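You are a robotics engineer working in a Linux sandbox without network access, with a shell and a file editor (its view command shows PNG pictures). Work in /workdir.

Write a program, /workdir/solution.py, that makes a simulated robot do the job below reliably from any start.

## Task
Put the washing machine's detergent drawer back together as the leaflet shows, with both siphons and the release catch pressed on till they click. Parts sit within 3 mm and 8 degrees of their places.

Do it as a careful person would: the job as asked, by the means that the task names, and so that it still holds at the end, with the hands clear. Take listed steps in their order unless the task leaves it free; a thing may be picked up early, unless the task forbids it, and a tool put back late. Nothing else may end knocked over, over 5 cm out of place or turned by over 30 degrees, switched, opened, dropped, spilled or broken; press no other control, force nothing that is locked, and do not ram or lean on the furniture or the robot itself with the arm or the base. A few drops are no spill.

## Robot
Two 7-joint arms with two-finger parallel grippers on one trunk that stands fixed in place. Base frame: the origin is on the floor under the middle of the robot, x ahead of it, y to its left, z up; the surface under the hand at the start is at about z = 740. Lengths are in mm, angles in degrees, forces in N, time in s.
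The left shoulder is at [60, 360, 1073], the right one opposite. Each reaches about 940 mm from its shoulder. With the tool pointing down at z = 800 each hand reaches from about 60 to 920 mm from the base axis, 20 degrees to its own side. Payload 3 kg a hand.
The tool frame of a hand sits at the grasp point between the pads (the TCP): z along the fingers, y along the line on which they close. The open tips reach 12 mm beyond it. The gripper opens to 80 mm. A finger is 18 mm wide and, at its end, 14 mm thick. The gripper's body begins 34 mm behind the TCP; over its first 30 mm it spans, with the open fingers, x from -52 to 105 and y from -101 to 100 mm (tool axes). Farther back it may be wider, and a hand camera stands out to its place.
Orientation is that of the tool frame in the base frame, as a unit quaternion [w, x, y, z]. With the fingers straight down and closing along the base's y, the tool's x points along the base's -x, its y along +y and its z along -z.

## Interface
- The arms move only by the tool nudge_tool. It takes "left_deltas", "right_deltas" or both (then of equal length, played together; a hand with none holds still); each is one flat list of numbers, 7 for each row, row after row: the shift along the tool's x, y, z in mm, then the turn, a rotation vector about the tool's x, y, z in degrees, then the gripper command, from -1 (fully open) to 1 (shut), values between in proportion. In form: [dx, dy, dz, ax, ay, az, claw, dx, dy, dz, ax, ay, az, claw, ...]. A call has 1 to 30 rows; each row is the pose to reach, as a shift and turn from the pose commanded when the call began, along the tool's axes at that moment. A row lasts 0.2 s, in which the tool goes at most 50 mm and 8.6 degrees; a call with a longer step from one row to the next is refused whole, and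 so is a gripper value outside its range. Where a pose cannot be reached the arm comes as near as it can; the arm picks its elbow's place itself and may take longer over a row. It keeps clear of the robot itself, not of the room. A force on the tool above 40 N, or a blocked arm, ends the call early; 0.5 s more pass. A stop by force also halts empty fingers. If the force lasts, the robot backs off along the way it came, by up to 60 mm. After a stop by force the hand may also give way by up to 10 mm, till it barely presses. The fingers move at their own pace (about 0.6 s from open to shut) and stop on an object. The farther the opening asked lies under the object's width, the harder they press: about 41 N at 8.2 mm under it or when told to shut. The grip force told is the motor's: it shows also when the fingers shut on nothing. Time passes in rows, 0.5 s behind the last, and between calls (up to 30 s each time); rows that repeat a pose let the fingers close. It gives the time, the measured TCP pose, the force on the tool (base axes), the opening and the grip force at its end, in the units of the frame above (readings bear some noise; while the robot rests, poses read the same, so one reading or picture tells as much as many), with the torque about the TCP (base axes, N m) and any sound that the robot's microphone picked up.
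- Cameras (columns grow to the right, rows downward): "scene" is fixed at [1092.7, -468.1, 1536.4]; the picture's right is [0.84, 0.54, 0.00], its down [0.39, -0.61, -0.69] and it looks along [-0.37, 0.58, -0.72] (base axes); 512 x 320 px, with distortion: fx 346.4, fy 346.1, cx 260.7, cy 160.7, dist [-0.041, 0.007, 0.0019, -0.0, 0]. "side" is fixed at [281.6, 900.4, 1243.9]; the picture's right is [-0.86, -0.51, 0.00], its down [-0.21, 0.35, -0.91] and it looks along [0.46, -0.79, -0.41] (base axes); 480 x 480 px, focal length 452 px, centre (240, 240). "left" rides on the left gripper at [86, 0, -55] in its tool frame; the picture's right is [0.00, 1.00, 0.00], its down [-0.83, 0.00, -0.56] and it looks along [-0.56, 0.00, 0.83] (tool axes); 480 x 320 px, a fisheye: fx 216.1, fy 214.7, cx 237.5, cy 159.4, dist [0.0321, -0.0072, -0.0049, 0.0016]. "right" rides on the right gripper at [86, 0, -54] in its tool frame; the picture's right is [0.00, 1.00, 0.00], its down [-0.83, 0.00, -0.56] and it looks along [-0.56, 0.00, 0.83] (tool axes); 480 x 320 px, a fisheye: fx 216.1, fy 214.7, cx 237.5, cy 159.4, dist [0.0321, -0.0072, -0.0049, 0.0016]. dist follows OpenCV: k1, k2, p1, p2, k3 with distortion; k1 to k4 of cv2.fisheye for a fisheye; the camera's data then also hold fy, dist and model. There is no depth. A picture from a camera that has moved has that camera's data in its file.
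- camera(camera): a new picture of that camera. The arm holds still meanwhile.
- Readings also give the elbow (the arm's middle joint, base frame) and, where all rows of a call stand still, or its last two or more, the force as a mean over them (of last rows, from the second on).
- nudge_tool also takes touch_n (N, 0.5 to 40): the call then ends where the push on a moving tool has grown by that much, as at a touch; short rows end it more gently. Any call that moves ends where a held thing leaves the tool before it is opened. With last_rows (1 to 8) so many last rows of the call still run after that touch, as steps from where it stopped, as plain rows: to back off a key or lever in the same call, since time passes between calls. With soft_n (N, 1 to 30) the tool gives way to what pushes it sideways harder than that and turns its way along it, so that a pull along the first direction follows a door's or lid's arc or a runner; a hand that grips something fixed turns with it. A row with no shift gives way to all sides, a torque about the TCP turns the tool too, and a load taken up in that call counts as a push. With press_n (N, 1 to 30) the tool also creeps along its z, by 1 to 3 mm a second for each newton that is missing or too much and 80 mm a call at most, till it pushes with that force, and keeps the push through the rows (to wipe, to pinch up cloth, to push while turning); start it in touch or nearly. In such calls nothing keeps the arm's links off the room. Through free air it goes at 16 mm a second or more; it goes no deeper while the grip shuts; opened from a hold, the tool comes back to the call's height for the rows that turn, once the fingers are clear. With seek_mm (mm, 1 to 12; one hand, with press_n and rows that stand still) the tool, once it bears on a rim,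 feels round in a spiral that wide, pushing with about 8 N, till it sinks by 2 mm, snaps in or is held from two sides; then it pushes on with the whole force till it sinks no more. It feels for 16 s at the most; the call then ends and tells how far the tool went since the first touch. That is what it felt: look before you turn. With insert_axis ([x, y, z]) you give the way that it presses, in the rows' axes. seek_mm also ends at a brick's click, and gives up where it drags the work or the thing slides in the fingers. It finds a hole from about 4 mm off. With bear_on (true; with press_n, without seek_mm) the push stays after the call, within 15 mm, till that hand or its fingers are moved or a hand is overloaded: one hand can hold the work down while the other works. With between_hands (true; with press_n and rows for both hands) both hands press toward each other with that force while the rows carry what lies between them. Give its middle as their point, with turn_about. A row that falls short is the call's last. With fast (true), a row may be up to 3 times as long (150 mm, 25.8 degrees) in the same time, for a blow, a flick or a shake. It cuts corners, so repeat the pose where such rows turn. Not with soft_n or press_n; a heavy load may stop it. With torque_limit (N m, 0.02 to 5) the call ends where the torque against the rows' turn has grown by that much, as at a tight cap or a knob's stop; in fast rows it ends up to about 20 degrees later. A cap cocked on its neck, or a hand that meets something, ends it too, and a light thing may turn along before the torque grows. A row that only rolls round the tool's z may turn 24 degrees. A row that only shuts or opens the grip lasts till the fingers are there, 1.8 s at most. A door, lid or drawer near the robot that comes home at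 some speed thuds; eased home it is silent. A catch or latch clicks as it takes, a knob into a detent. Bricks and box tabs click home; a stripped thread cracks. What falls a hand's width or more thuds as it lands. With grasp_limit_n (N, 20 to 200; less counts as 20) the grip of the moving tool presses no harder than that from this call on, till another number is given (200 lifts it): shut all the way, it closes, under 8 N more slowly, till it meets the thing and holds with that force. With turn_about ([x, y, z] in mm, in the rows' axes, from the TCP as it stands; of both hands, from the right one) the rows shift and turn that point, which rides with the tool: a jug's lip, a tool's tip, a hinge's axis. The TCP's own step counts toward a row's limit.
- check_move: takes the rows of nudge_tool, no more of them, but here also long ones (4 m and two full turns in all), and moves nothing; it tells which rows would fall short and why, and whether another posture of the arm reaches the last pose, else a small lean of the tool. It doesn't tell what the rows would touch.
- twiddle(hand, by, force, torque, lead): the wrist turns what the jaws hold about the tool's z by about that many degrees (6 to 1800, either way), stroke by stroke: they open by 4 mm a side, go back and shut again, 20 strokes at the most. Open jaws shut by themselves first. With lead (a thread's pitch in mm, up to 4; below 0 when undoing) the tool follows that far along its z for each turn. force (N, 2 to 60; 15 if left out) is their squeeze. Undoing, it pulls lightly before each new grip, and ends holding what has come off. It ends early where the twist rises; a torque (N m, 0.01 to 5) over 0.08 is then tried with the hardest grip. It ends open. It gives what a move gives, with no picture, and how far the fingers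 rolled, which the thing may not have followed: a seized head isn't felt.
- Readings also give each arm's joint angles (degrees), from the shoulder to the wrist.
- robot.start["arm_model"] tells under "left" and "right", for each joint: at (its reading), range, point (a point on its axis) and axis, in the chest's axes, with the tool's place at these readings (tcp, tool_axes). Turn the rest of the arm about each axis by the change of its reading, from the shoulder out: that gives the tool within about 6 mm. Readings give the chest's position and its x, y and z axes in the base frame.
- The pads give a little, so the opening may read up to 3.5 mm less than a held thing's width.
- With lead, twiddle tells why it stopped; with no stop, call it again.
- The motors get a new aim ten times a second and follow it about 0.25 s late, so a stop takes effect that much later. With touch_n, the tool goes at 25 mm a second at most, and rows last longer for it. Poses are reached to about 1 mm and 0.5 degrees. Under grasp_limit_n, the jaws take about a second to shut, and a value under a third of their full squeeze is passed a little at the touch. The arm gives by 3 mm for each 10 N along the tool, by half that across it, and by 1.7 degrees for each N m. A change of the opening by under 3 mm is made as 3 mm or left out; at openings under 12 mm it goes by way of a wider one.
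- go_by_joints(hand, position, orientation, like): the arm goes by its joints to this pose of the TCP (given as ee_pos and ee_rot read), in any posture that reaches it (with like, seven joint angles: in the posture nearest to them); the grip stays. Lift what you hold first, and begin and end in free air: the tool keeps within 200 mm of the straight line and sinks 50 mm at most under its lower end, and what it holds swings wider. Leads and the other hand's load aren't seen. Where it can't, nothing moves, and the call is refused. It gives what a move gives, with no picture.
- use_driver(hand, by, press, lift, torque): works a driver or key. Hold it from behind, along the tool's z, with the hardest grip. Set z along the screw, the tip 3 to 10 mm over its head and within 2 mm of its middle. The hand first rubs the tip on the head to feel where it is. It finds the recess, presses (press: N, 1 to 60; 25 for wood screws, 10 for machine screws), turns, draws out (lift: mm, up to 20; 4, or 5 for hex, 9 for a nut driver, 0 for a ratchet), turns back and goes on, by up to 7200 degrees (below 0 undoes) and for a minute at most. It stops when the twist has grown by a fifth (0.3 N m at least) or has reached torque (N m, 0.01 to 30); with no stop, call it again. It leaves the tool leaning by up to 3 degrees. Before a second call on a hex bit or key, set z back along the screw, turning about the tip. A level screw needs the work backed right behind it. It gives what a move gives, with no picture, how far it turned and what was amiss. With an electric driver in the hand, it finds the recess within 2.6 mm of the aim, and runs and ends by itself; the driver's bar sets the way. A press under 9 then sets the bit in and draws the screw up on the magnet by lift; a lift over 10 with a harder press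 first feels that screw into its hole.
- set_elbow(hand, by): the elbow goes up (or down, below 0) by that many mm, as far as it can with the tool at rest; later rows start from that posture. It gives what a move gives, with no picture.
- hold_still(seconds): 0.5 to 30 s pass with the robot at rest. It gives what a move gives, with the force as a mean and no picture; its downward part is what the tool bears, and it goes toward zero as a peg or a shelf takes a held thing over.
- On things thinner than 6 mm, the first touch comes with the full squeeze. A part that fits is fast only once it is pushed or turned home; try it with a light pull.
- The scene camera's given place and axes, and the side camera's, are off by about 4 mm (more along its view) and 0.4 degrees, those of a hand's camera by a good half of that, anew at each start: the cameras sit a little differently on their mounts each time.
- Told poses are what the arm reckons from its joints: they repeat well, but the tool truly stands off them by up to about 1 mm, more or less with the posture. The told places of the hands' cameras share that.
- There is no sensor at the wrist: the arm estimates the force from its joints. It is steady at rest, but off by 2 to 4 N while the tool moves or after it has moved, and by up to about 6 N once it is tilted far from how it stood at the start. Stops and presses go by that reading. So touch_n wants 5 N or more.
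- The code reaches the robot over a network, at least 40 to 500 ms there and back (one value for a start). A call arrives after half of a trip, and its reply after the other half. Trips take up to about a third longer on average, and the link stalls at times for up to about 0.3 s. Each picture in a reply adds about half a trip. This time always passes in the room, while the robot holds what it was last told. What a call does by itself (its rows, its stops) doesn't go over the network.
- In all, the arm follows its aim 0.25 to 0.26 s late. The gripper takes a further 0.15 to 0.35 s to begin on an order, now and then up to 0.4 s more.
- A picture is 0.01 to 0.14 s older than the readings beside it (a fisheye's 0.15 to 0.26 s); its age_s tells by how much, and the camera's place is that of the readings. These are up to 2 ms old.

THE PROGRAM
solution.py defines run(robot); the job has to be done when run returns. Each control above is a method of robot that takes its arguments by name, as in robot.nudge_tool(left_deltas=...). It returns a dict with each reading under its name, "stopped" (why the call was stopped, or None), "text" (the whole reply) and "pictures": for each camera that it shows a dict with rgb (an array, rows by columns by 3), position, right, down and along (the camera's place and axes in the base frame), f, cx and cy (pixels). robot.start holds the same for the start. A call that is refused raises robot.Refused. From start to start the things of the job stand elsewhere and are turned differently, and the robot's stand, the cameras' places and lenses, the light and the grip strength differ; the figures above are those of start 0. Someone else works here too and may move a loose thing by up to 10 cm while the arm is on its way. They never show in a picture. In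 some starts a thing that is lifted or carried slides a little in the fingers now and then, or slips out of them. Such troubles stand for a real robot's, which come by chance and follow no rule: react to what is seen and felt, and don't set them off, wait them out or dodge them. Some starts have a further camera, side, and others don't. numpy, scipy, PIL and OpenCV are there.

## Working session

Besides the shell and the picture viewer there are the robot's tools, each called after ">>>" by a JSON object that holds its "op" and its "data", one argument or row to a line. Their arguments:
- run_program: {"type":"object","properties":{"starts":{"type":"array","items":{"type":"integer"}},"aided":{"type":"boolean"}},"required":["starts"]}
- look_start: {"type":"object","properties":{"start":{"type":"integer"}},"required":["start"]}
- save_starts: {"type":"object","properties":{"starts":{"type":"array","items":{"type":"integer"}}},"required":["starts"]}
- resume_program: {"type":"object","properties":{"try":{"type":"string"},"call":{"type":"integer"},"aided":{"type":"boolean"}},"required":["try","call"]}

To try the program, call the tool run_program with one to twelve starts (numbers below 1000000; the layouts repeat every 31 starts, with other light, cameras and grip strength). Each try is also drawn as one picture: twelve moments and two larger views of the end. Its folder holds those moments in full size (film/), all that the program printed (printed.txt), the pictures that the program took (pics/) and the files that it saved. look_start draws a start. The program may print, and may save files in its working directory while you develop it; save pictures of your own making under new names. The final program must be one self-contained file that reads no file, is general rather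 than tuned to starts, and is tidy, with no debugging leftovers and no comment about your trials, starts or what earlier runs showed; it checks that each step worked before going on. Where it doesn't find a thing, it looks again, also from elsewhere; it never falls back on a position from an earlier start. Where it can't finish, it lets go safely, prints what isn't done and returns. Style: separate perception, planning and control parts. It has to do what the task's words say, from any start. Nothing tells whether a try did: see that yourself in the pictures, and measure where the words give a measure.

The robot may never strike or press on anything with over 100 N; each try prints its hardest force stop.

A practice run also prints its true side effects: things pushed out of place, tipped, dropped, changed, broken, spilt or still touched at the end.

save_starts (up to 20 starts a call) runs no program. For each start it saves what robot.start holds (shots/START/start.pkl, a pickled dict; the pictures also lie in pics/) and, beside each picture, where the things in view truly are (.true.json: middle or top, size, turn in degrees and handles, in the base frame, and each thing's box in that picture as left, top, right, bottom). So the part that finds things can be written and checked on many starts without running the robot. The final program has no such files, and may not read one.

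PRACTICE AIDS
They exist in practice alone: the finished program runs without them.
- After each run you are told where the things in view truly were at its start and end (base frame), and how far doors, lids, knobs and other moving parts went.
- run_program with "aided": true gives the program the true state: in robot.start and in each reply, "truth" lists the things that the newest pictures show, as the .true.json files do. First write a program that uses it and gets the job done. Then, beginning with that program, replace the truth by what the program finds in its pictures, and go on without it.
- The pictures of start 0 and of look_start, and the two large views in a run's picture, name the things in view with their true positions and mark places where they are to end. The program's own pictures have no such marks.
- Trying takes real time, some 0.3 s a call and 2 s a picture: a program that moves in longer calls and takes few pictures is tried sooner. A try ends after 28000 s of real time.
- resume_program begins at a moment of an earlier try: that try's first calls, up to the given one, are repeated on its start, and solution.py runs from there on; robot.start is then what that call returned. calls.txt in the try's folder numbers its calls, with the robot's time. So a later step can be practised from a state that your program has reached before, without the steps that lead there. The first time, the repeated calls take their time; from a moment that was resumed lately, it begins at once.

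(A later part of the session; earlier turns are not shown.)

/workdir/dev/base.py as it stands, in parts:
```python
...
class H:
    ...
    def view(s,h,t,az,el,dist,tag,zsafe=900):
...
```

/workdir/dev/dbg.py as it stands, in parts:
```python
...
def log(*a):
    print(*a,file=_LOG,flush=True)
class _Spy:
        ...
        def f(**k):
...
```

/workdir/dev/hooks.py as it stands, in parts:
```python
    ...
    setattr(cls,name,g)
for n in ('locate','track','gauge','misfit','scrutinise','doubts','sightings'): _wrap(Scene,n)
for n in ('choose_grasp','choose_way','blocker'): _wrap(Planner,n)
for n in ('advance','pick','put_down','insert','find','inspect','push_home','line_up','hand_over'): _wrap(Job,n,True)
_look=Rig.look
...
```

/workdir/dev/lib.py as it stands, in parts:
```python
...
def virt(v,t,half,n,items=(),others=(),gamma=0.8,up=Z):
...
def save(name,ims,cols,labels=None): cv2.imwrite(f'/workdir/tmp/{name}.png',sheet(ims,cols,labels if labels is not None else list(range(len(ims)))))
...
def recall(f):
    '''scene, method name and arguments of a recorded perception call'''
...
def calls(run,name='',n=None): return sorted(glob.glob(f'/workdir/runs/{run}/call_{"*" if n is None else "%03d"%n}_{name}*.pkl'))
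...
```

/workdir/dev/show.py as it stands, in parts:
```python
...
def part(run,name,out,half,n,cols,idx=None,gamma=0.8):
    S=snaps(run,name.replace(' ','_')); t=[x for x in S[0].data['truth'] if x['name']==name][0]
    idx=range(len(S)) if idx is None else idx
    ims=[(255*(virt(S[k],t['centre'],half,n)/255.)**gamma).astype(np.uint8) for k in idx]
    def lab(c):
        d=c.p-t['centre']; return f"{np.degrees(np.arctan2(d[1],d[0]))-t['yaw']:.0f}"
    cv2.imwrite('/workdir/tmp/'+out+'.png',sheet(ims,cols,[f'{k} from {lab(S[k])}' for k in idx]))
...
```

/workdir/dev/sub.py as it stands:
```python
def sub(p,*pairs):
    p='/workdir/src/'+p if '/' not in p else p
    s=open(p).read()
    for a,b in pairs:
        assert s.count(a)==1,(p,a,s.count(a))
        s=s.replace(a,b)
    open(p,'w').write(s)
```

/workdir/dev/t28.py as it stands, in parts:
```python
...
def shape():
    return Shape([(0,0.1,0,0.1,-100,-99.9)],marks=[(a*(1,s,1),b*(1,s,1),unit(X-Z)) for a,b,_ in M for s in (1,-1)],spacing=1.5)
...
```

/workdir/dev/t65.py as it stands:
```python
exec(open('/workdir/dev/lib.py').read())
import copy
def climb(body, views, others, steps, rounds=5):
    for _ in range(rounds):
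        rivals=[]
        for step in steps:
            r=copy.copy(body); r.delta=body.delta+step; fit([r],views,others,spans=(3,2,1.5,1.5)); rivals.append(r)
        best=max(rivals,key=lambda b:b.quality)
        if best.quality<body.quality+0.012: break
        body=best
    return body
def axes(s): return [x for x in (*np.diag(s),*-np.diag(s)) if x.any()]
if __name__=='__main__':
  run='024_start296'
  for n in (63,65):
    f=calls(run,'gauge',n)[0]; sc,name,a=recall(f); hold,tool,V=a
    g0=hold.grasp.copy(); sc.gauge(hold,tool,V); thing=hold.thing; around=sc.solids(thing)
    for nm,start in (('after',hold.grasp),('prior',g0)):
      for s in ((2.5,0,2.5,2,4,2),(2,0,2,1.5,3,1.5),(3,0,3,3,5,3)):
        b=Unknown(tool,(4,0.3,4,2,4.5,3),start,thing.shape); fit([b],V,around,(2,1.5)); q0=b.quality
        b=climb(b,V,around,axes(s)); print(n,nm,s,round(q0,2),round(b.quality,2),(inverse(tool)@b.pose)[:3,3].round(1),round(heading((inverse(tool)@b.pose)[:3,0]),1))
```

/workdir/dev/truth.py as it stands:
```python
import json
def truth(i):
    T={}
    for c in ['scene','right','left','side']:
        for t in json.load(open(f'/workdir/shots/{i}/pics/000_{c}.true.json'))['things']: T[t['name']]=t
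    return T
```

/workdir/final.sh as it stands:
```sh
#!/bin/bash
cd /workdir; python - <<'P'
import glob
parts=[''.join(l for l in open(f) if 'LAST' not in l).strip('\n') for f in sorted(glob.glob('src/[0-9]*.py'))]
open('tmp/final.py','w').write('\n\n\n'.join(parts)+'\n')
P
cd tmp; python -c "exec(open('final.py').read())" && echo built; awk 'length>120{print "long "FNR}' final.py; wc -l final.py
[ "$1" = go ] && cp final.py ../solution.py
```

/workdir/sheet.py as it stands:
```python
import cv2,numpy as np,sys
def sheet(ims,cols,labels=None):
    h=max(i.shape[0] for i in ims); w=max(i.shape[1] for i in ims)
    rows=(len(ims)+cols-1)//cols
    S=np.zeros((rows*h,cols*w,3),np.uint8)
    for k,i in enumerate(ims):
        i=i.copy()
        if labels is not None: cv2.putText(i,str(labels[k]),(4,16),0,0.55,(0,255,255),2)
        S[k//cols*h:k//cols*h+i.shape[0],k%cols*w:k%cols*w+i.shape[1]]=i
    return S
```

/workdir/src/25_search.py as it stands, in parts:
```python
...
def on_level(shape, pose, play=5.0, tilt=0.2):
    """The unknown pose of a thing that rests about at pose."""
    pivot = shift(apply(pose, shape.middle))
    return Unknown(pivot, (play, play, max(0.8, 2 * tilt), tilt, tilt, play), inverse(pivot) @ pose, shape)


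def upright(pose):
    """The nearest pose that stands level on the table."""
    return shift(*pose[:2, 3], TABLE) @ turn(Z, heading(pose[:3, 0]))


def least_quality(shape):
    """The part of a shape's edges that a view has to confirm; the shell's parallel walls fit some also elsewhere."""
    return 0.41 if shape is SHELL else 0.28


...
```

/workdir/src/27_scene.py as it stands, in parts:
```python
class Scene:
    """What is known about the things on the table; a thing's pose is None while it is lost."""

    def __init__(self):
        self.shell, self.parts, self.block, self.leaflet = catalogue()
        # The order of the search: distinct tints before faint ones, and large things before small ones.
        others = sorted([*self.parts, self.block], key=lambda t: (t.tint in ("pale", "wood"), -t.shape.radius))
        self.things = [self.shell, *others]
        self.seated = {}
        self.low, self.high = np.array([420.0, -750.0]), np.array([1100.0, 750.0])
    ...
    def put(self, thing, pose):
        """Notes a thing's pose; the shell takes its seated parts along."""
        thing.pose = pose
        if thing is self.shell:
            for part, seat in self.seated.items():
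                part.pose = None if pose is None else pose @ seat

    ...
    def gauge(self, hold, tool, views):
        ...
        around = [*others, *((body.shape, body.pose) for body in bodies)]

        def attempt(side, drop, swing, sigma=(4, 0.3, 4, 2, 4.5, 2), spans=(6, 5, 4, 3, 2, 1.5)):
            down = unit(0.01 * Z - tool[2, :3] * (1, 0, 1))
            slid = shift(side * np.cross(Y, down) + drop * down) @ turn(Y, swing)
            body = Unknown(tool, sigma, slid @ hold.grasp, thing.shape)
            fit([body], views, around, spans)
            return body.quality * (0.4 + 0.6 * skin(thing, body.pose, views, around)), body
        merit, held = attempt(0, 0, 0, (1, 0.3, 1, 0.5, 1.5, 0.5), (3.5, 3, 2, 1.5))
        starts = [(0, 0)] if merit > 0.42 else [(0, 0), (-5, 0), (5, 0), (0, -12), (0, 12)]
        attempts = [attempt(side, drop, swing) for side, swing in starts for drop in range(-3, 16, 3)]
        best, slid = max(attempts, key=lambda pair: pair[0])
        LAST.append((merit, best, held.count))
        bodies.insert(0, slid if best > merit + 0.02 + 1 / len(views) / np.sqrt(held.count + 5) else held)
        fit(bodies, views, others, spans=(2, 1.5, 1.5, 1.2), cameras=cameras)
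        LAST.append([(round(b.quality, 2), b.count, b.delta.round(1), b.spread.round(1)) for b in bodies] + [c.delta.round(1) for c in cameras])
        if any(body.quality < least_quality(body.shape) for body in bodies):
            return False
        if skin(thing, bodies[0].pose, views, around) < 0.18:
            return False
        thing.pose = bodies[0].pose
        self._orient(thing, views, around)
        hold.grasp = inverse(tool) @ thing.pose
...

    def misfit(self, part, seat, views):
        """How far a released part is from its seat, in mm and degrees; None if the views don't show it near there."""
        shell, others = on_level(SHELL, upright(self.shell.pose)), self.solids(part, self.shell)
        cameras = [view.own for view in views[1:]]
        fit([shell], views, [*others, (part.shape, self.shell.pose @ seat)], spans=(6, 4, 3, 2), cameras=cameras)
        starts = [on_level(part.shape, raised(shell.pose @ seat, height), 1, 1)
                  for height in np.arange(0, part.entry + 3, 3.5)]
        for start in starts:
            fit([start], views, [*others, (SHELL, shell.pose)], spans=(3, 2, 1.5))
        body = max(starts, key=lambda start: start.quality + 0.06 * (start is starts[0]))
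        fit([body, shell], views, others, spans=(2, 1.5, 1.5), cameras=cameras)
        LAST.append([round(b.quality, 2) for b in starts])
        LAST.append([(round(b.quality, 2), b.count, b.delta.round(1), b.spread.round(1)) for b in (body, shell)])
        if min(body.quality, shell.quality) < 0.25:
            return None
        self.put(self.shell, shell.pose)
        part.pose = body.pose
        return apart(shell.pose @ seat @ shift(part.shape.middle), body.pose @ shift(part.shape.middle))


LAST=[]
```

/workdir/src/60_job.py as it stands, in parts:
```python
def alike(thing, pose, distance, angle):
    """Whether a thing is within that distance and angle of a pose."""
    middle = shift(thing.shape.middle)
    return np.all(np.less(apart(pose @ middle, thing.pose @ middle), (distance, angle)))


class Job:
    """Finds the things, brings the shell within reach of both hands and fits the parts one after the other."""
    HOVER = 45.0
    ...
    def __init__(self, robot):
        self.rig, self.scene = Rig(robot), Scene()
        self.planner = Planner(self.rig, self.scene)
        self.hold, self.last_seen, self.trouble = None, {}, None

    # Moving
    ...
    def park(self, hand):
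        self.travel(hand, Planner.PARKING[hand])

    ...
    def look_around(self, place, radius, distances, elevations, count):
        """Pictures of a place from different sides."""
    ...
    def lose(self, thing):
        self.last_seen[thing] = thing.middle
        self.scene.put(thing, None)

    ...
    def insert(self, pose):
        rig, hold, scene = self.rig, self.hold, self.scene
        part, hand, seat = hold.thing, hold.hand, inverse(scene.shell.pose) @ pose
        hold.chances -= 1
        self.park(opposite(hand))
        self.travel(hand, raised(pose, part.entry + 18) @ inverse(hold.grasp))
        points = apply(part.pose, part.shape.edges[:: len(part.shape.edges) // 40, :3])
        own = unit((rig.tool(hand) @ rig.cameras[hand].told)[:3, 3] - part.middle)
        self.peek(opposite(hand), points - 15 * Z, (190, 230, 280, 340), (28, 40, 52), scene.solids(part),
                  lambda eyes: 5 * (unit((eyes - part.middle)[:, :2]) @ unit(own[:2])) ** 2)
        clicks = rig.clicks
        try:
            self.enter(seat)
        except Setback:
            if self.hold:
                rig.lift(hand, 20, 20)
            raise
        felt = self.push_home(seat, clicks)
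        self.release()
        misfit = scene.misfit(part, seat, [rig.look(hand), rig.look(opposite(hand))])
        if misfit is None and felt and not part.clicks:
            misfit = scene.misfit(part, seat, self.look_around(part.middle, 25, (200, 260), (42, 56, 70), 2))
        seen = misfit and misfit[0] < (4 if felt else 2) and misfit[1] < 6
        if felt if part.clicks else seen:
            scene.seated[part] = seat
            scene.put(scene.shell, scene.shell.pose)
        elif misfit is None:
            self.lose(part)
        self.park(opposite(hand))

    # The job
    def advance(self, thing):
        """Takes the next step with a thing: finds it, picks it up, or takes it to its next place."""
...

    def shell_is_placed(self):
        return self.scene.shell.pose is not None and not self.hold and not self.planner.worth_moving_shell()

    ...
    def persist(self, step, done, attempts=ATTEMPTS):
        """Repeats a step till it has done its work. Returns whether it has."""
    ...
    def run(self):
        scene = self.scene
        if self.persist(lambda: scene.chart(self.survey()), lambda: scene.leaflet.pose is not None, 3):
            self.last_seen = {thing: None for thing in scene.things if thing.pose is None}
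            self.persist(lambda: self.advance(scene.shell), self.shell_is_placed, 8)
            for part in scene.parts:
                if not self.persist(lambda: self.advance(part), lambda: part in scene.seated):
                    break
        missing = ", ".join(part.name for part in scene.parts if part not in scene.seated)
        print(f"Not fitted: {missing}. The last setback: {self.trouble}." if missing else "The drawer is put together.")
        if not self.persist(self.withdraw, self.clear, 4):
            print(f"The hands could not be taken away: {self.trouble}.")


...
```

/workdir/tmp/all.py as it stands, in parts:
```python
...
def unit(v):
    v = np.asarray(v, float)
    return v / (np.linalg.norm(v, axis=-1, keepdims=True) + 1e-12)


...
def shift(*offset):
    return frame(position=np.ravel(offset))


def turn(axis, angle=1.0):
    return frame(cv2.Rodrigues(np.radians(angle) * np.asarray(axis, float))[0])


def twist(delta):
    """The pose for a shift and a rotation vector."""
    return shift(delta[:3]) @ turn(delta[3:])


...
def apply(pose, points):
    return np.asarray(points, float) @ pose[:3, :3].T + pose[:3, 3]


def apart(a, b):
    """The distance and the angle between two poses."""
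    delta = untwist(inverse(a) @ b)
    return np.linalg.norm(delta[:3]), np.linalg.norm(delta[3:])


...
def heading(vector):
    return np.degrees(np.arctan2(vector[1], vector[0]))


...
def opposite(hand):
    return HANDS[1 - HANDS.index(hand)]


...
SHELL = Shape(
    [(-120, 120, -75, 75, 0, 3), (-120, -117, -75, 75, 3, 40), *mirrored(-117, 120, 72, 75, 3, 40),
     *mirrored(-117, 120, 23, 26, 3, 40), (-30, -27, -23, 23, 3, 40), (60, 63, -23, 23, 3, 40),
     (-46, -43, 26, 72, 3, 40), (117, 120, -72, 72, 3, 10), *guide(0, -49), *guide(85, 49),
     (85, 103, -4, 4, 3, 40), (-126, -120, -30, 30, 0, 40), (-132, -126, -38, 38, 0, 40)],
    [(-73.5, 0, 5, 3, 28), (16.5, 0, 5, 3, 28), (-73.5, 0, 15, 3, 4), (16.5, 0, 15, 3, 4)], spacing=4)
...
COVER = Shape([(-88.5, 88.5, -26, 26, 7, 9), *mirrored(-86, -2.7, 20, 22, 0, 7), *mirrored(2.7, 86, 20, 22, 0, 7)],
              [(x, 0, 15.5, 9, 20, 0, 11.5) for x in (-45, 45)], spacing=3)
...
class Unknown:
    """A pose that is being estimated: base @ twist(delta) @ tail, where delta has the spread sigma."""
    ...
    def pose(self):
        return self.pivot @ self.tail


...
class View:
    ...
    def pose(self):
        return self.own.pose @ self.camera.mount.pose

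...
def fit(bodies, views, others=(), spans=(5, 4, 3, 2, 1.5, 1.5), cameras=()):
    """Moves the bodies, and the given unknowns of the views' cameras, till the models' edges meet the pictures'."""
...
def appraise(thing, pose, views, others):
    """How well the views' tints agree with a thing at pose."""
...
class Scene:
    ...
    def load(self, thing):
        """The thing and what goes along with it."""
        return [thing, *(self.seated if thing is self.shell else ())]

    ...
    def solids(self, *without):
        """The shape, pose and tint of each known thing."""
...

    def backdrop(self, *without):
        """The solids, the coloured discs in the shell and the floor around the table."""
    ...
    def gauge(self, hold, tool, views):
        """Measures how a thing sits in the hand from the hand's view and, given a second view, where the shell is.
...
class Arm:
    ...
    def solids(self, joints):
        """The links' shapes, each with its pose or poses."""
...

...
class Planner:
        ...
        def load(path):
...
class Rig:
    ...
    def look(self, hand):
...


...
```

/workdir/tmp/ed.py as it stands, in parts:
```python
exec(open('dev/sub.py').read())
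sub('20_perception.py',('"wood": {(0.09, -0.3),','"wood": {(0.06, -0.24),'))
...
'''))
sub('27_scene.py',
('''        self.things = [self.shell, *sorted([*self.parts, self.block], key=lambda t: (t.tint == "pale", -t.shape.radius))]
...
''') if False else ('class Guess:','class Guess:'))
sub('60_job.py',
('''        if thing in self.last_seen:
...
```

```bash
cd /workdir && cat > dev/t66.py <<'P'
import sys
exec(open('/workdir/dev/t65.py').read().split("if __name__")[0])
from multiprocessing import Pool
def one(f):
    try:
        sc,name,a=recall(f)
    except Exception as e: return None
    hold,tool,V=a
    if len(V)<2 or (hold.thing.name!='cover' and not any(r in f for r in ('024_start22','023_start21'))): return None
    if not sc.gauge(hold,tool,V): return None
    thing=hold.thing; around=sc.solids(thing); p0=thing.pose
    b=Unknown(tool,(4,0.3,4,2,4.5,2),hold.grasp,thing.shape); fit([b],V,around,(2,1.5)); q0=b.quality
    c=climb(b,V,around,axes((2,0,2,1.5,3,1.5)))
    d=np.linalg.norm(apply(c.pose,thing.shape.corners)-apply(p0,thing.shape.corners),axis=1).max()
    return f[14:],thing.name,round(q0,2),round(c.quality,2),round(d,1)
fs=[f for r in ('019','020','021','023','024') for f in calls(r+'_*','gauge')]
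def pick(f):
    c=pickle.load(open(f,'rb')); return len(c['args'][2][1])==2 and (c['args'][0][2]=='cover' or any(r in f for r in ('024_start22','023_start21')))
fs=[f for f in fs if pick(f)]
print(len(fs),flush=True)
with Pool(2) as p: R=[r for r in p.map(one,fs,4) if r]
pickle.dump(R,open('/workdir/tmp/t66.pkl','wb'))
import collections
D=collections.defaultdict(list)
for r in R: D[r[1]].append(r)
for k,v in D.items(): print(k,len(v),'improved',[(r[0][:21],r[2],r[3],r[4]) for r in v if r[3]>r[2]+0.011])
P
timeout 570 python dev/t66.py 2>&1 | sed 's/np.float64//g' | cut -c1-1500
```

```text
318
cover 108 improved [('019_start100/call_079', (0.52), (0.54), (1.4)), ('023_start216/call_053', (0.54), (0.56), (1.1)), ('024_start228/call_045', (0.66), (0.69), (0.1)), ('024_start296/call_063', (0.44), (0.54), (3.7)), ('024_start296/call_065', (0.46), (0.54), (3.5))]
blue siphon 30 improved [('023_start212/call_026', (0.57), (0.59), (1.3)), ('023_start212/call_028', (0.58), (0.6), (0.8)), ('023_start213/call_033', (0.66), (0.68), (1.1)), ('023_start215/call_028', (0.55), (0.58), (1.5)), ('023_start216/call_026', (0.62), (0.66), (0.9)), ('023_start216/call_028', (0.59), (0.61), (2.8)), ('023_start219/call_024', (0.63), (0.65), (0.9)), ('024_start225/call_024', (0.56), (0.59), (0.7)), ('024_start228/call_024', (0.57), (0.6), (0.5))]
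green siphon 30 improved [('023_start213/call_050', (0.6), (0.63), (0.7)), ('023_start213/call_052', (0.57), (0.59), (0.2)), ('023_start214/call_045', (0.56), (0.58), (0.3)), ('023_start215/call_045', (0.61), (0.63), (1.4)), ('023_start216/call_039', (0.63), (0.67), (0.7)), ('023_start217/call_039', (0.69), (0.71), (0.6)), ('023_start217/call_041', (0.63), (0.66), (1.1)), ('024_start224/call_045', (0.64), (0.66), (1.7)), ('024_start225/call_039', (0.64), (0.66), (0.7))]
release catch 30 improved [('023_start213/call_066', (0.58), (0.61), (1.1)), ('023_start215/call_059', (0.5), (0.52), (0.9)), ('023_start215/call_061', (0.51), (0.6), (3.2)), ('023_start217/call_061', (0.45), (0.49), (2.4)), ('024_start226/call_066', (0.61), (0.63), (0.9)), ('024_start229/call_059', (0.58), (0.61), (1.5))]
sieve 30 improved [('023_start212/call_072', (0.65), (0.68), (1.2)), ('023_start212/call_074', (0.64), (0.67), (1.2)), ('023_start213/call_074', (0.59), (0.63), (1.2)), ('023_start213/call_076', (0.61), (0.64), (1.0)), ('024_start223/call_063', (0.69), (0.72), (1.2)), ('024_start223/call_065', (0.69), (0.72), (1.3)), ('024_start224/call_071', (0.8), (0.83), (0.7)), ('024_start224/call_073', (0.73), (0.78), (2.1))]
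gate 30 improved [('023_start212/call_082', (0.75), (0.77), (1.0)), ('023_start213/call_084', (0.65), (0.67), (0.5)), ('023_start215/call_075', (0.69), (0.71), (0.7)), ('023_start218/call_078', (0.7), (0.76), (0.7)), ('023_start218/call_080', (0.7), (0.72), (0.7)), ('024_start223/call_071', (0.78), (0.81), (1.5)), ('024_start224/call_079', (0.74), (0.76), (1.2)), ('024_start229/call_075', (0.67), (0.71), (1.4)), ('024_start229/call_077', (0.71), (0.76), (1.8))]
basket 30 improved [('023_start213/call_094', (0.69), (0.71), (0.1))]
front panel 30 improved [('023_start214/call_097', (0.44), (0.48), (1.6)), ('024_start223/call_087', (0.49), (0.53), (1.3)), ('024_start224/call_095', (0.55), (0.57), (3.2)), ('024_start226/call_098', (0.49), (0.53), (1.0)), ('024_start228/call_083', (0.46), (0.52), (1.6)), ('024_start228/call_085', (0.45), (0.51), (2.0))]
```

```bash
cd /workdir && python - <<'P'
import re,glob,collections,numpy as np
D=collections.defaultdict(list)
for f in sorted(glob.glob('/workdir/runs/01[6-9]*/log.txt')+glob.glob('/workdir/runs/02*/log.txt')):
    for l in open(f):
        m=re.match(r'-- misfit \((.*?) \(v.*?-> \(([\d.]+) ([\d.]+)\)',l)
        if m: D[m[1]].append((float(m[2]),float(m[3])))
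        elif l.startswith('-- misfit'): print(f,l[:150])
for k,v in D.items(): v=np.array(v); print(k,len(v),np.percentile(v[:,0],[50,90,98,100]).round(1),np.percentile(v[:,1],[50,90,98,100]).round(1))
P
sed -n '1,12p;136,200p' src/25_search.py; grep -n "^import\|^from" src/00_geometry.py; grep -n "def apart" -A6 src/00_geometry.py;  grep -n "def seek" -A22 src/50_rig.py
```

```text
/workdir/runs/017_start97/log.txt -- misfit (release catch (v89 v90)) -> None ((0.12 0.14 0.14 0.23 0.18) ((0.23 256 [-0.3 -0.7  0.7 -0.2  1.  -0.1] [0.4 0.3 0.4 0.8 0.7 0.8]) (0.57 10
green siphon 88 [0.7 1.1 1.6 1.7] [0.2 0.4 0.6 0.7]
cover 89 [0.7 1.1 1.3 1.5] [0.3 0.6 0.7 0.8]
release catch 84 [1.3 2.  2.1 2.1] [0.7 1.2 1.5 2.1]
sieve 79 [0.8 1.3 2.1 2.4] [0.5 0.9 1.1 1.1]
gate 79 [ 0.8  1.2  1.6 18.2] [0.5 0.8 0.9 1.2]
basket 85 [0.9 1.4 2.  2.4] [0.5 1.  1.2 1.9]
front panel 86 [1.  1.6 2.  2.3] [0.9 1.5 1.7 1.8]
blue siphon 84 [0.9 1.3 1.9 3.7] [0.2 0.5 0.5 0.6]
class Patch:
    """A level piece of the room as one view shows it: how far each cell speaks for a tint or against it.

    others are (shape, pose, tint) of known things. Cells on those of a like tint or of none say nothing,
    and cells on the rest say nothing against it. Bluish things look pale where they blur into the table."""
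    NEUTRAL = 0.4

    def __init__(self, view, tint, centre, half, cell, others):
        self.eye, self.centre, self.cell = view.eye, np.asarray(centre, float), cell
        grid = level_grid(centre, half, cell)
        self.size = grid.shape[:2]
        coarse = cv2.resize(grid, None, fx=1 / 3, fy=1 / 3, interpolation=cv2.INTER_AREA)
    return shift(middle) @ turn(axis, angle) @ shift(-middle) @ pose


def on_level(shape, pose, play=5.0, tilt=0.2):
    """The unknown pose of a thing that rests about at pose."""
    pivot = shift(apply(pose, shape.middle))
    return Unknown(pivot, (play, play, max(0.8, 2 * tilt), tilt, tilt, play), inverse(pivot) @ pose, shape)


def upright(pose):
    """The nearest pose that stands level on the table."""
    return shift(*pose[:2, 3], TABLE) @ turn(Z, heading(pose[:3, 0]))


def least_quality(shape):
    """The part of a shape's edges that a view has to confirm; the shell's parallel walls fit some also elsewhere."""
    return 0.41 if shape is SHELL else 0.28


def skin(thing, pose, views, others):
    """The part of a thing's visible edges that has its tint on the inside."""
    shares = []
    for view in views:
        points, _, across, contour, _ = thing.shape.outline(apply(inverse(pose), view.eye))
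        points = apply(pose, points - 1.5 * across * contour[:, None])
        shares += list(sample(view.share(thing.tint), view.project(points[None])[0])[0][view.sees(points, others)])
    return np.mean(shares or 0) / 255


def polish(thing, pose, views, others, play=5.0, tilt=0.2):
    """The guess that comes of fitting the thing's edges, beginning at pose."""
    body = on_level(thing.shape, pose, play, tilt)
    fit([body], views, others, spans=(6, 5, 4, 3, 2, 1.5, 1.5))
    guess = appraise(thing, body.pose, views, others)
    guess.edges, guess.skin = body.quality, skin(thing, body.pose, views, others)
    return guess


def bore_side(pose, view, others):
    """Above zero where the view shows a siphon's bore at its bottom, below zero where at its top.

    An end has the bore if it gets lighter outward, on nearly all sides, at the bore's radius rather than at its rim."""
    side = 1 if apply(inverse(pose), view.eye)[2] < 0 else -1
    end = (0, 0, SIPHON.size[2] * (side < 0))
    offset = view.eye - apply(pose, end)
    facing = -side * unit(offset) @ pose[:3, 2]
    if facing < 0.5 or view.sees(apply(pose, end + 7 * circle(16)), others).mean() < 0.9:
        return 0.0
    centres = level_grid(end, 1.5, 0.75).reshape(-1, 1, 3)
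    rings = np.array([sample(view.lab, view.project(apply(pose, centres + radius * circle(16)))[0])[..., 0]
                      for radius in (3.5, 6, 7.5)])
    inner, outer = np.diff(rings, axis=0) / (rings[1:] + 5)
    step = np.percentile(inner - 0.6 * np.maximum(outer, 0), 30, axis=1).max()
    LAST.append(("bore", side, facing, np.linalg.norm(offset), step))
    return side * np.clip(step / 0.06 - 1, -1, 1) * min(1, facing * 250 / np.linalg.norm(offset)) ** 3


def refine(thing, pose, reach, views, others):
    """The best guess for a thing that lies within reach of pose and is turned by a few degrees at most."""
    guesses = slide(thing, [spun(pose, thing.shape, angle) for angle in range(-9, 10, 3)], reach, views, others)
    return polish(thing, max(guesses, key=lambda guess: guess.evidence).pose, views, others)


def search(thing, place, views, others):
    """The best guess for a thing that rests near place, in any of its ways."""
6:import itertools
7:from dataclasses import dataclass
9:import cv2
10:import numpy as np
11:from scipy.spatial.transform import Rotation
58:def apart(a, b):
59-    """The distance and the angle between two poses."""
60-    delta = untwist(inverse(a) @ b)
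61-    return np.linalg.norm(delta[:3]), np.linalg.norm(delta[3:])
62-
63-
64-def between(a, b, share):
84:    def seek(self, hand, width):
85-        """Feels around under a light downward push till the held thing sinks. Returns how far it sank."""
86-        before = self.tool(hand)
87-        self.play(hand, [self.aims[hand]] * 3, press_n=8, seek_mm=width, insert_axis=(-Z @ before[:3, :3]).tolist())
88-        self.aims[hand] = self.tool(hand)
89-        return before[2, 3] - self.tool(hand)[2, 3]
90-
91-    def swing(self, hand, goal, joints):
92-        """Goes to the goal by the joints, ending in that posture. Returns why it was stopped or refused, if it was."""
93-        x, y, z, w = Rotation.from_matrix(goal[:3, :3]).as_quat().tolist()
94-        try:
95-            stop = self._note(self.robot.go_by_joints(hand=hand, position=goal[:3, 3].tolist(),
96-                                                      orientation=[w, x, y, z], like=joints.tolist()))
97-        except self.robot.Refused:
98-            return "refused"
99-        self.aims[hand] = self.tool(hand) if stop else goal
100-        return stop
101-
102-    def grip(self, hand, opening):
103-        self.asked[hand] = float(np.clip(opening, 0, WIDEST))
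104-        self.play(hand, [self.aims[hand]] * 3)
105-
106-    def rest(self, seconds=0.5):
```

```bash
cd /workdir && python - <<'P'
exec(open('dev/sub.py').read())
sub('25_search.py',('''def skin(thing, pose, views, others):''','''def climb(body, views, others, steps):
    """The body, or a clearly better fit a few small steps away; edges that run side by side make for false fits."""
    steps, best = np.array(steps, float), body
    for _ in range(5):
        rivals = [Unknown(best.pivot @ twist(step), np.maximum(1.5 * steps, body.sigma), body.tail, body.shape)
                  for step in (*np.diag(steps), *np.diag(-steps)) if step.any()]
        for rival in rivals:
            fit([rival], views, others, spans=(3, 2, 1.5, 1.5))
        rival = max(rivals, key=lambda rival: rival.quality)
        if rival.quality < best.quality + 0.012:
            break
        best = rival
    LAST.append(("climb", body.quality, best.quality))
    return best if best.quality > body.quality + 0.03 + 0.7 / np.sqrt(body.count + 5) else body


def skin(thing, pose, views, others):'''))
sub('27_scene.py',('''        bodies.insert(0, slid if best > merit + 0.02 + 1 / len(views) / np.sqrt(held.count + 5) else held)
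''','''        if best > merit + 0.02 + 1 / len(views) / np.sqrt(held.count + 5):
            held = slid
        bodies.insert(0, climb(held, views, around, (2, 0, 2, 1.5, 3, 1.5)) if with_shell else held)
'''),
('''    def misfit(self, part, seat, views):
        """How far a released part is from its seat, in mm and degrees; None if the views don't show it near there."""
        shell, others = on_level(SHELL, upright(self.shell.pose)), self.solids(part, self.shell)
        cameras = [view.own for view in views[1:]]
        fit([shell], views, [*others, (part.shape, self.shell.pose @ seat)], spans=(6, 4, 3, 2), cameras=cameras)
''','''    def sits(self, part, seat, views, tolerance):
        """Measures a released part and the shell. Returns whether the part clearly is in its seat,
        or None if the views don't show it near there."""
        shell, others = on_level(SHELL, upright(self.shell.pose)), self.solids(part, self.shell)
        cameras, around = [view.own for view in views[1:]], [*others, (part.shape, self.shell.pose @ seat)]
        fit([shell], views, around, spans=(6, 4, 3, 2), cameras=cameras)
        shell = climb(shell, views, around, (2.5, 2.5, 0, 0, 0, 1.5))
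'''),
('''        fit([body, shell], views, others, spans=(2, 1.5, 1.5), cameras=cameras)
''','''        if body.quality < clear:
            body = climb(body, views, [*others, (SHELL, shell.pose)], (2.5, 2.5, 2.5, 2, 2, 2.5))
        fit([body, shell], views, others, spans=(2, 1.5, 1.5), cameras=cameras)
'''),
('''        body = max(starts, key=lambda start: start.quality + 0.06 * (start is starts[0]))
''','''        body = max(starts, key=lambda start: start.quality + 0.06 * (start is starts[0]))
        clear = 0.28 if part.tint == "pale" else 0.44
'''),
('''        return apart(shell.pose @ seat @ shift(part.shape.middle), body.pose @ shift(part.shape.middle))
''','''        LAST.append(apart(shell.pose @ seat @ shift(part.shape.middle), body.pose @ shift(part.shape.middle)))
        near = alike(part, shell.pose @ seat, tolerance, np.degrees(3.5 / part.shape.radius))
        return near and body.quality > clear and shell.quality > least_quality(SHELL)
'''),
('''class Scene:
''','''def alike(thing, pose, distance, angle):
    """Whether a thing is within that distance and angle of a pose."""
    middle = shift(thing.shape.middle)
    return bool(np.all(np.less(apart(pose @ middle, thing.pose @ middle), (distance, angle))))


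class Scene:
'''))
sub('60_job.py',('''def alike(thing, pose, distance, angle):
    """Whether a thing is within that distance and angle of a pose."""
    middle = shift(thing.shape.middle)
    return np.all(np.less(apart(pose @ middle, thing.pose @ middle), (distance, angle)))


''',''))
P
head -8 src/60_job.py; head -8 src/27_scene.py; sed -i "s/'gauge','misfit'/'gauge','sits'/" dev/hooks.py
cat > dev/t67.py <<'P'
exec(open('/workdir/dev/lib.py').read())
import time
run='024_start296'
for n in (63,65):
    f=calls(run,'gauge',n)[0]; sc,name,a=recall(f); hold,tool,V=a; LAST.clear(); t=time.time()
    print(sc.gauge(hold,tool,V),LAST[1],hold.grasp[:3,3].round(1),round(heading(hold.grasp[:3,0]),1),round(time.time()-t,1))
f=calls(run,'misfit',67)[0]; sc,name,a=recall(f); LAST.clear(); t=time.time()
print(sc.sits(*a,2.8),LAST,round(time.time()-t,1))
save('cv',[virt(v,(556,-85,785),(125,85),640,[(COVER,a[0].pose),(SHELL,sc.shell.pose)]) for v in a[2]],2)
P
python dev/t67.py | sed 's/np.float64//g'
```

```text
class Job:
    """Finds the things, brings the shell within reach of both hands and fits the parts one after the other."""
    HOVER = 45.0
    ATTEMPTS = 14
    SURVEY = ((700, 380, 65), (730, 230, 0), (690, 80, -65), (480, 100, 0))

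    def __init__(self, robot):
        self.rig, self.scene = Rig(robot), Scene()
def alike(thing, pose, distance, angle):
    """Whether a thing is within that distance and angle of a pose."""
    middle = shift(thing.shape.middle)
    return bool(np.all(np.less(apart(pose @ middle, thing.pose @ middle), (distance, angle))))


class Scene:
    """What is known about the things on the table; a thing's pose is None while it is lost."""
True ('climb', (0.438011117260762), (0.5397094016510147)) [ -2.4 -44.7  23.3] 86.9 4.5
True ('climb', (0.45342971491954326), (0.45342971491954326)) [ -3.4 -44.9  23.7] 88.7 3.4
False [('climb', (0.40265335144588565), (0.5582111591733917)), ('climb', (0.37401131030656015), (0.3869141352627546)), [(0.27), (0.38), (0.31)], [((0.38), 677, array([-0.1,  0.1, -0.6,  0.6, -0.2,  0. ]), array([0.2, 0.2, 0.2, 0.3, 0.3, 0.2])), ((0.6), 1401, array([-0.9,  0.7, -0.1,  0.2, -0.1,  0.2]), array([0.1, 0.1, 0.1, 0.1, 0.1, 0. ]))], ((3.3204605137736203), (0.617909494959421))] 3.6
```

View /workdir/tmp/cv.png

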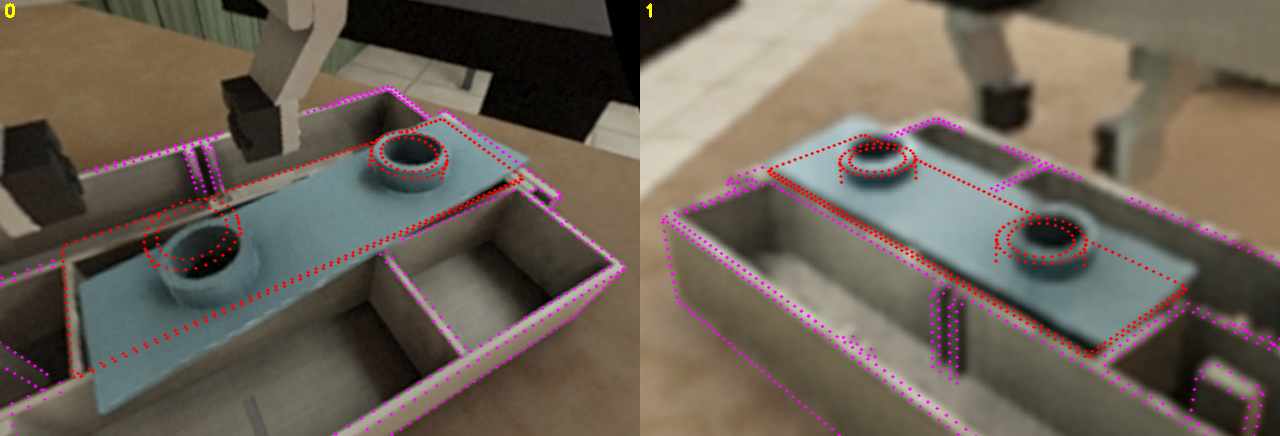

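```bash
cd /workdir && cat > dev/t68.py <<'P'
exec(open('/workdir/dev/lib.py').read())
from multiprocessing import Pool
def one(f):
    sc,name,a=recall(f); LAST.clear(); part,seat,V=a
    r=sc.sits(part,seat,V,2.8)
    if r is None: return f[14:35],part.name,r,0,0,0,0,0,0,0
    q=LAST[-2]; others=sc.solids(part)
    g=appraise(part,part.pose,V,sc.backdrop(part))
    cl=[x for x in LAST if isinstance(x,tuple) and x[0]=='climb']
    return f[14:35],part.name,r,q[0][0],q[1][0],skin(part,part.pose,V,others),g.contrast,*LAST[-1],cl[0][2]-cl[0][1]
fs=[f for r in ('020','023','024') for f in calls(r+'_*','misfit')]
fs=[f for f in fs if 'siphon' not in pickle.load(open(f,'rb'))['args'][0][1] and 'catch' not in pickle.load(open(f,'rb'))['args'][0][1]]
with Pool(2) as p: R=p.map(one,fs,4)
import collections
D=collections.defaultdict(list)
for r in R: D[r[1]].append(r)
for k,v in D.items():
    ok=np.array([r[3:] for r in v if r[2]]); print(k,len(v)); print('  min',ok.min(0),'\n  med',np.median(ok,0),'\n  max',ok.max(0))
    for r in v:
        if not r[2]: print('  NOT',r[0],r[2],np.array(r[3:]))
P
timeout 570 python dev/t68.py
```

```text
cover 36
  min [0.53 0.58 0.46 0.77 0.21 0.14 0.  ] 
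  med [0.68 0.68 0.7  0.92 0.71 0.29 0.  ] 
  max [0.75 0.74 0.9  0.95 1.28 0.66 0.  ]
  NOT 024_start296/call_067 False [0.38 0.6  0.63 0.52 3.32 0.62 0.16]
sieve 36
  min [ 0.34  0.6   0.64 -0.14  0.29  0.19  0.  ] 
  med [0.49 0.69 0.85 0.63 0.78 0.48 0.  ] 
  max [0.57 0.78 0.95 0.75 1.81 1.09 0.08]
gate 36
  min [0.46 0.56 0.64 0.83 0.29 0.1  0.  ] 
  med [0.58 0.7  0.85 0.94 0.84 0.48 0.  ] 
  max [0.69 0.78 0.94 0.97 1.7  1.25 0.03]
basket 36
  min [0.5  0.54 0.69 0.8  0.48 0.04 0.  ] 
  med [0.64 0.69 0.93 0.93 1.04 0.45 0.  ] 
  max [0.75 0.79 0.97 0.97 2.4  1.33 0.  ]
front panel 36
  min [0.33 0.61 0.5  0.44 0.25 0.1  0.  ] 
  med [0.49 0.74 0.76 0.65 1.02 0.71 0.  ] 
  max [0.59 0.84 0.92 0.88 1.89 1.74 0.13]
```

```bash
cd /workdir && python - <<'P'
exec(open('dev/sub.py').read())
sub('27_scene.py',('''        clear = 0.28 if part.tint == "pale" else 0.44
        if body.quality < clear:
''','''        faint = part.tint == "pale" or part.clicks
        if body.quality < (0.27 if faint else 0.42):
'''),
('''        if min(body.quality, shell.quality) < 0.25:
            return None
        self.put(self.shell, shell.pose)
''','''        if body.quality < (0.27 if faint else 0.42) or shell.quality < least_quality(SHELL):
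            return None
        self.put(self.shell, shell.pose)
        LAST.append(appraise(part, body.pose, views, self.backdrop(part)).contrast)
        if not faint and appraise(part, body.pose, views, self.backdrop(part)).contrast < 0.65:
            return None
'''),
('''        near = alike(part, shell.pose @ seat, tolerance, np.degrees(3.5 / part.shape.radius))
        return near and body.quality > clear and shell.quality > least_quality(SHELL)
''','''        return alike(part, shell.pose @ seat, tolerance, np.degrees(3.5 / part.shape.radius))
'''),
('''        """Measures a released part and the shell. Returns whether the part clearly is in its seat,
        or None if the views don't show it near there."""
''','''        """Measures a released part and the shell. Returns whether the part is in its seat,
        or None if the views don't show it clearly near there."""
'''))
P
sed -n '/def sits/,$p' src/27_scene.py
cat > dev/t69.py <<'P'
exec(open('/workdir/dev/lib.py').read())
from multiprocessing import Pool
import sys
NAME=sys.argv[1]; N=int(sys.argv[2]); MODES=sys.argv[3].split(',')
_climb=climb
def one(arg):
    global climb
    k,f=arg; rng=np.random.default_rng(k); climb=_climb
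    sc,name,a=recall(f); hold,tool,V=a; sc.gauge(hold,tool,V); truth=hold.thing.pose; g=hold.grasp
    d=rng.uniform((-3,0,-4,-1.5,-5,-5),(3,0,1,1.5,5,5)); out=[]
    if NAME!='cover': d[[3,5]]*=0.3
    for mode in MODES:
        climb=(lambda b,*a:b) if mode=='none' else _climb
        sc,name,a=recall(f); hold,tool,V=a; hold.grasp=twist(d)@g
        ok=sc.gauge(hold,tool,V); c=hold.thing.shape.corners
        out.append(np.linalg.norm(apply(hold.thing.pose,c)-apply(truth,c),axis=1).max() if ok else -1)
    return out,d
fs=[f for r in ('023','024','020') for f in calls(r+'_*','gauge') if (lambda c:len(c['args'][2][1])==2 and c['args'][0][2]==NAME)(pickle.load(open(f,'rb')))][::2][:N]
with Pool(2) as p: R=p.map(one,list(enumerate(fs)),1)
E=np.array([r[0] for r in R])
for m,e in zip(MODES,E.T): print(m,'bad',(e>2).sum(),'refused',(e<0).sum(),'of',len(e),np.sort(e)[::-1][:14].round(1))
for (o,d),f in zip(R,fs):
    if o[-1]>2 or o[-1]<0: print(f[14:36],np.round(o,1),d.round(1))
P
timeout 560 python dev/t69.py cover 36 none,climb
```

```text
    def sits(self, part, seat, views, tolerance):
        """Measures a released part and the shell. Returns whether the part is in its seat,
        or None if the views don't show it clearly near there."""
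        shell, others = on_level(SHELL, upright(self.shell.pose)), self.solids(part, self.shell)
        cameras, around = [view.own for view in views[1:]], [*others, (part.shape, self.shell.pose @ seat)]
        fit([shell], views, around, spans=(6, 4, 3, 2), cameras=cameras)
        shell = climb(shell, views, around, (2.5, 2.5, 0, 0, 0, 1.5))
        starts = [on_level(part.shape, raised(shell.pose @ seat, height), 1, 1)
                  for height in np.arange(0, part.entry + 3, 3.5)]
        for start in starts:
            fit([start], views, [*others, (SHELL, shell.pose)], spans=(3, 2, 1.5))
        body = max(starts, key=lambda start: start.quality + 0.06 * (start is starts[0]))
        faint = part.tint == "pale" or part.clicks
        if body.quality < (0.27 if faint else 0.42):
            body = climb(body, views, [*others, (SHELL, shell.pose)], (2.5, 2.5, 2.5, 2, 2, 2.5))
        fit([body, shell], views, others, spans=(2, 1.5, 1.5), cameras=cameras)
        LAST.append([round(b.quality, 2) for b in starts])
        LAST.append([(round(b.quality, 2), b.count, b.delta.round(1), b.spread.round(1)) for b in (body, shell)])
        if body.quality < (0.27 if faint else 0.42) or shell.quality < least_quality(SHELL):
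            return None
        self.put(self.shell, shell.pose)
        LAST.append(appraise(part, body.pose, views, self.backdrop(part)).contrast)
        if not faint and appraise(part, body.pose, views, self.backdrop(part)).contrast < 0.65:
            return None
        part.pose = body.pose
        LAST.append(apart(shell.pose @ seat @ shift(part.shape.middle), body.pose @ shift(part.shape.middle)))
        return alike(part, shell.pose @ seat, tolerance, np.degrees(3.5 / part.shape.radius))


LAST=[]
none bad 18 refused 0 of 36 [8.8 7.3 7.1 6.9 6.6 6.2 6.1 5.4 4.7 4.3 4.2 3.6 3.  2.9]
climb bad 7 refused 0 of 36 [8.8 7.1 6.9 6.6 6.1 2.8 2.  1.9 1.2 1.2 0.9 0.8 0.7 0.6]
023_start222/call_054_ [8.8 8.8] [-2.2  0.  -1.  -1.4 -3.5  4.3]
024_start224/call_051_ [6.1 6.1] [ 2.2  0.   0.1 -0.7 -4.2  4.5]
024_start231/call_051_ [3.  2.8] [-1.3  0.  -3.4  0.1 -0.9 -4.3]
024_start234/call_051_ [7.1 7.1] [ 1.7  0.  -0.5 -1.2  1.3  4.8]
024_start265/call_051_ [6.9 6.9] [-0.8  0.  -3.6  0.5 -0.4  4.9]
020_start127/call_043_ [2. 2.] [-1.6  0.  -3.5  0.3  2.8  3.7]
020_start129/call_047_ [6.6 6.6] [-2.   0.  -2.1 -0.5  1.9  4.7]
```

```bash
cd /workdir && python - <<'P'
exec(open('dev/sub.py').read())
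sub('27_scene.py',('''        def attempt(side, drop, swing, sigma=(4, 0.3, 4, 2, 4.5, 2), spans=(6, 5, 4, 3, 2, 1.5)):
            down = unit(0.01 * Z - tool[2, :3] * (1, 0, 1))
            slid = shift(side * np.cross(Y, down) + drop * down) @ turn(Y, swing)
''','''        def attempt(side, drop, swing, swivel=0, sigma=(4, 0.3, 4, 2, 4.5, 2), spans=(6, 5, 4, 3, 2, 1.5)):
            down = unit(0.01 * Z - tool[2, :3] * (1, 0, 1))
            slid = shift(side * np.cross(Y, down) + drop * down) @ turn(Y, swing) @ turn(hold.grasp[:3, 2], swivel)
'''),
('''attempt(0, 0, 0, (1, 0.3, 1, 0.5, 1.5, 0.5), (3.5, 3, 2, 1.5))''','''attempt(0, 0, 0, 0, (1, 0.3, 1, 0.5, 1.5, 0.5), (3.5, 3, 2, 1.5))'''),
('''        best, slid = max(attempts, key=lambda pair: pair[0])
''','''        if thing.shape is COVER and merit < 0.5:
            # Held by a round cup, it may also swivel.
            attempts += [attempt(side, drop, 0, swivel, spans=(4, 3, 2, 1.5))
                         for side, drop, swivel in itertools.product((-2, 2), (0, 3, 6), range(-9, 10, 2))]
        best, slid = max(attempts, key=lambda pair: pair[0])
'''))
P
timeout 560 python dev/t69.py cover 36 none,climb
```

```text
none bad 3 refused 0 of 36 [3.2 2.9 2.1 1.9 1.  1.  0.9 0.8 0.7 0.6 0.6 0.4 0.4 0.4]
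climb bad 0 refused 0 of 36 [1.9 1.1 0.9 0.7 0.7 0.6 0.6 0.5 0.5 0.4 0.4 0.4 0.4 0.4]
```

```bash
cd /workdir && (timeout 280 python dev/t69.py "front panel" 24 none,climb; timeout 280 python dev/t69.py basket 16 none,climb)
```

```text
none bad 8 refused 0 of 24 [4.4 3.8 3.4 2.9 2.9 2.7 2.5 2.3 1.9 1.8 1.7 1.6 1.5 1.4]
climb bad 7 refused 0 of 24 [4.4 3.8 3.4 2.9 2.7 2.3 2.1 1.9 1.8 1.7 1.6 1.5 1.4 1.2]
023_start214/call_097_ [2.9 2.9] [-2.5  0.   0.   0.1 -4.1 -0.2]
023_start217/call_093_ [4.4 4.4] [ 0.2  0.  -2.2 -0.1  4.9  0.4]
023_start219/call_103_ [3.8 3.8] [-1.   0.  -2.4  0.3  3.7 -0.3]
023_start221/call_087_ [2.9 2.1] [ 2.7  0.   0.1 -0.3  0.1 -1.1]
024_start224/call_095_ [2.3 2.3] [ 2.2  0.   0.1 -0.2 -4.2  1.3]
024_start227/call_087_ [3.4 3.4] [ 0.4  0.  -3.5 -0.1  1.2 -1.4]
024_start230/call_087_ [2.7 2.7] [-0.5  0.  -2.6 -0.4 -1.9  0.7]
none bad 1 refused 0 of 16 [2.4 0.9 0.6 0.5 0.5 0.4 0.3 0.3 0.3 0.3 0.2 0.1 0.1 0.1]
climb bad 1 refused 0 of 16 [2.4 0.9 0.6 0.5 0.5 0.4 0.3 0.3 0.3 0.3 0.2 0.1 0.1 0.1]
024_start224/call_087_ [2.4 2.4] [ 2.2  0.   0.1 -0.2 -4.2  1.3]
```

```bash
cd /workdir && python - <<'P'
exec(open('dev/sub.py').read())
sub('27_scene.py',('''        faint = part.tint == "pale" or part.clicks
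        if body.quality < (0.27 if faint else 0.42):
''','''        # Parts that are pale like the shell, or small, show less clearly.
        quality, contrast = (0.27, -np.inf) if part.tint == "pale" or part.clicks else (0.42, 0.65)
        if body.quality < quality:
'''),
('''        if body.quality < (0.27 if faint else 0.42) or shell.quality < least_quality(SHELL):
''','''        if body.quality < quality or shell.quality < least_quality(SHELL):
'''),
('''        if not faint and appraise(part, body.pose, views, self.backdrop(part)).contrast < 0.65:
''','''        if appraise(part, body.pose, views, self.backdrop(part)).contrast < contrast:
'''))
sub('60_job.py',('''        misfit = scene.misfit(part, seat, [rig.look(hand), rig.look(opposite(hand))])
        if misfit is None and felt and not part.clicks:
            misfit = scene.misfit(part, seat, self.look_around(part.middle, 25, (200, 260), (42, 56, 70), 2))
        seen = misfit and misfit[0] < (4 if felt else 2) and misfit[1] < 6
        if felt if part.clicks else seen:
            scene.seated[part] = seat
            scene.put(scene.shell, scene.shell.pose)
        elif misfit is None:
            self.lose(part)
        self.park(opposite(hand))
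''','''        self.verify(part, seat, [rig.look(hand), rig.look(opposite(hand))], felt)
        self.park(opposite(hand))

    def verify(self, part, seat, views, felt=True):
        """Notes whether a released part is fitted: by its click, or else by the views and, in doubt, closer ones."""
        scene = self.scene
        seen = scene.sits(part, seat, views, 2.8 if felt else 2)
        if felt and not (seen or part.clicks):
            seen = scene.sits(part, seat, self.look_around(part.middle, 25, (200, 260), (42, 56, 70), 2), 2.8)
        if felt if part.clicks else seen:
            scene.seated[part] = seat
            scene.put(scene.shell, scene.shell.pose)
        else:
            scene.seated.pop(part, None)
            if seen is None:
                self.lose(part)
'''),
('''    def shell_is_placed(self):''','''    def assemble(self):
        """Fits the missing parts in their order. Returns whether all are fitted."""
        scene = self.scene
        return all(self.persist(lambda: self.advance(part), lambda: part in scene.seated) for part in scene.parts)

    def review(self):
        """Looks the finished drawer over, since a part that doesn't click may have come out of its seat."""
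        views = self.look_around(self.scene.shell.middle, 100, (270, 330), (50, 62), 3)
        for part, seat in list(self.scene.seated.items()):
            if not part.clicks:
                self.verify(part, seat, views)
        self.reviewed = True

    def shell_is_placed(self):'''),
('''            for part in scene.parts:
                if not self.persist(lambda: self.advance(part), lambda: part in scene.seated):
                    break
''','''            if self.assemble():
                self.persist(self.review, lambda: self.reviewed, 2)
                self.assemble()
'''),
('''        self.hold, self.last_seen, self.trouble = None, {}, None
''','''        self.hold, self.last_seen, self.trouble, self.reviewed = None, {}, None, False
'''))
P
sed -i "s/'line_up','hand_over')/'line_up','hand_over','review')/" dev/hooks.py; ./final.sh; grep -n "def appraise" -A14 src/25_search.py; grep -n "class Guess" -A22 src/25_search.py
```

```text
built
2148 final.py
84:def appraise(thing, pose, views, others):
85-    """How well the views' tints agree with a thing at pose."""
86-    patches, cell, _ = patches_around(thing, [pose], 8, views, others)
87-    sums = np.zeros((2, 2))
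88-    for patch in patches:
89-        outside = cv2.distanceTransform(1 - patch.silhouette(thing.shape, pose, patch.size), cv2.DIST_L2, 3)
90-        for k, cells in enumerate((outside == 0, (outside > 2) & (outside < 7))):
91-            sums[k] += patch.weight[cells] @ (patch.value[cells] + Patch.NEUTRAL), patch.weight[cells].sum()
92-    inner, outer = sums[:, 0] / (sums[:, 1] + 5)
93-    return Guess(pose, (sums[0, 0] - Patch.NEUTRAL * sums[0, 1]) * cell ** 2, inner - outer)
94-
95-
96-def poll(tint, low, high, height, views, others, cell):
97-    """A level grid between the corners low and high, and how far the views agree that each point shows the tint."""
98-    centre, half = (*np.add(low, high) / 2, height), np.abs(np.subtract(high, low)) / 2 + cell
36:class Guess:
37-    """A pose of a thing, with the evidence of its tint, how much more of that tint its silhouette shows than the
38-    margin around it, the part of its edges that the pictures show, and the part that has its tint on the inside."""
39-    pose: np.ndarray
40-    evidence: float
41-    contrast: float = 0.0
42-    edges: float = 0.0
43-    skin: float = 0.0
44-
45-    @property
46-    def merit(self):
47-        return self.evidence * (self.edges * self.skin + 0.02) ** 2
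48-
49-    @property
50-    def sound(self):
51-        return self.contrast > 0.25 and self.edges > 0.31 and self.skin > 0.2
52-
53-
54-def patches_around(thing, poses, reach, views, others, grain=1.0):
55-    """What the views show within reach of a thing, with the cells' size and how many of them the thing may cover."""
56-    shape, corners = thing.shape, np.vstack([apply(pose, thing.shape.corners) for pose in poses])
57-    cell = grain * max(1.2, shape.radius / 35)
58-    half = int((shape.radius + np.ptp(corners[:, 2])) / cell)
```

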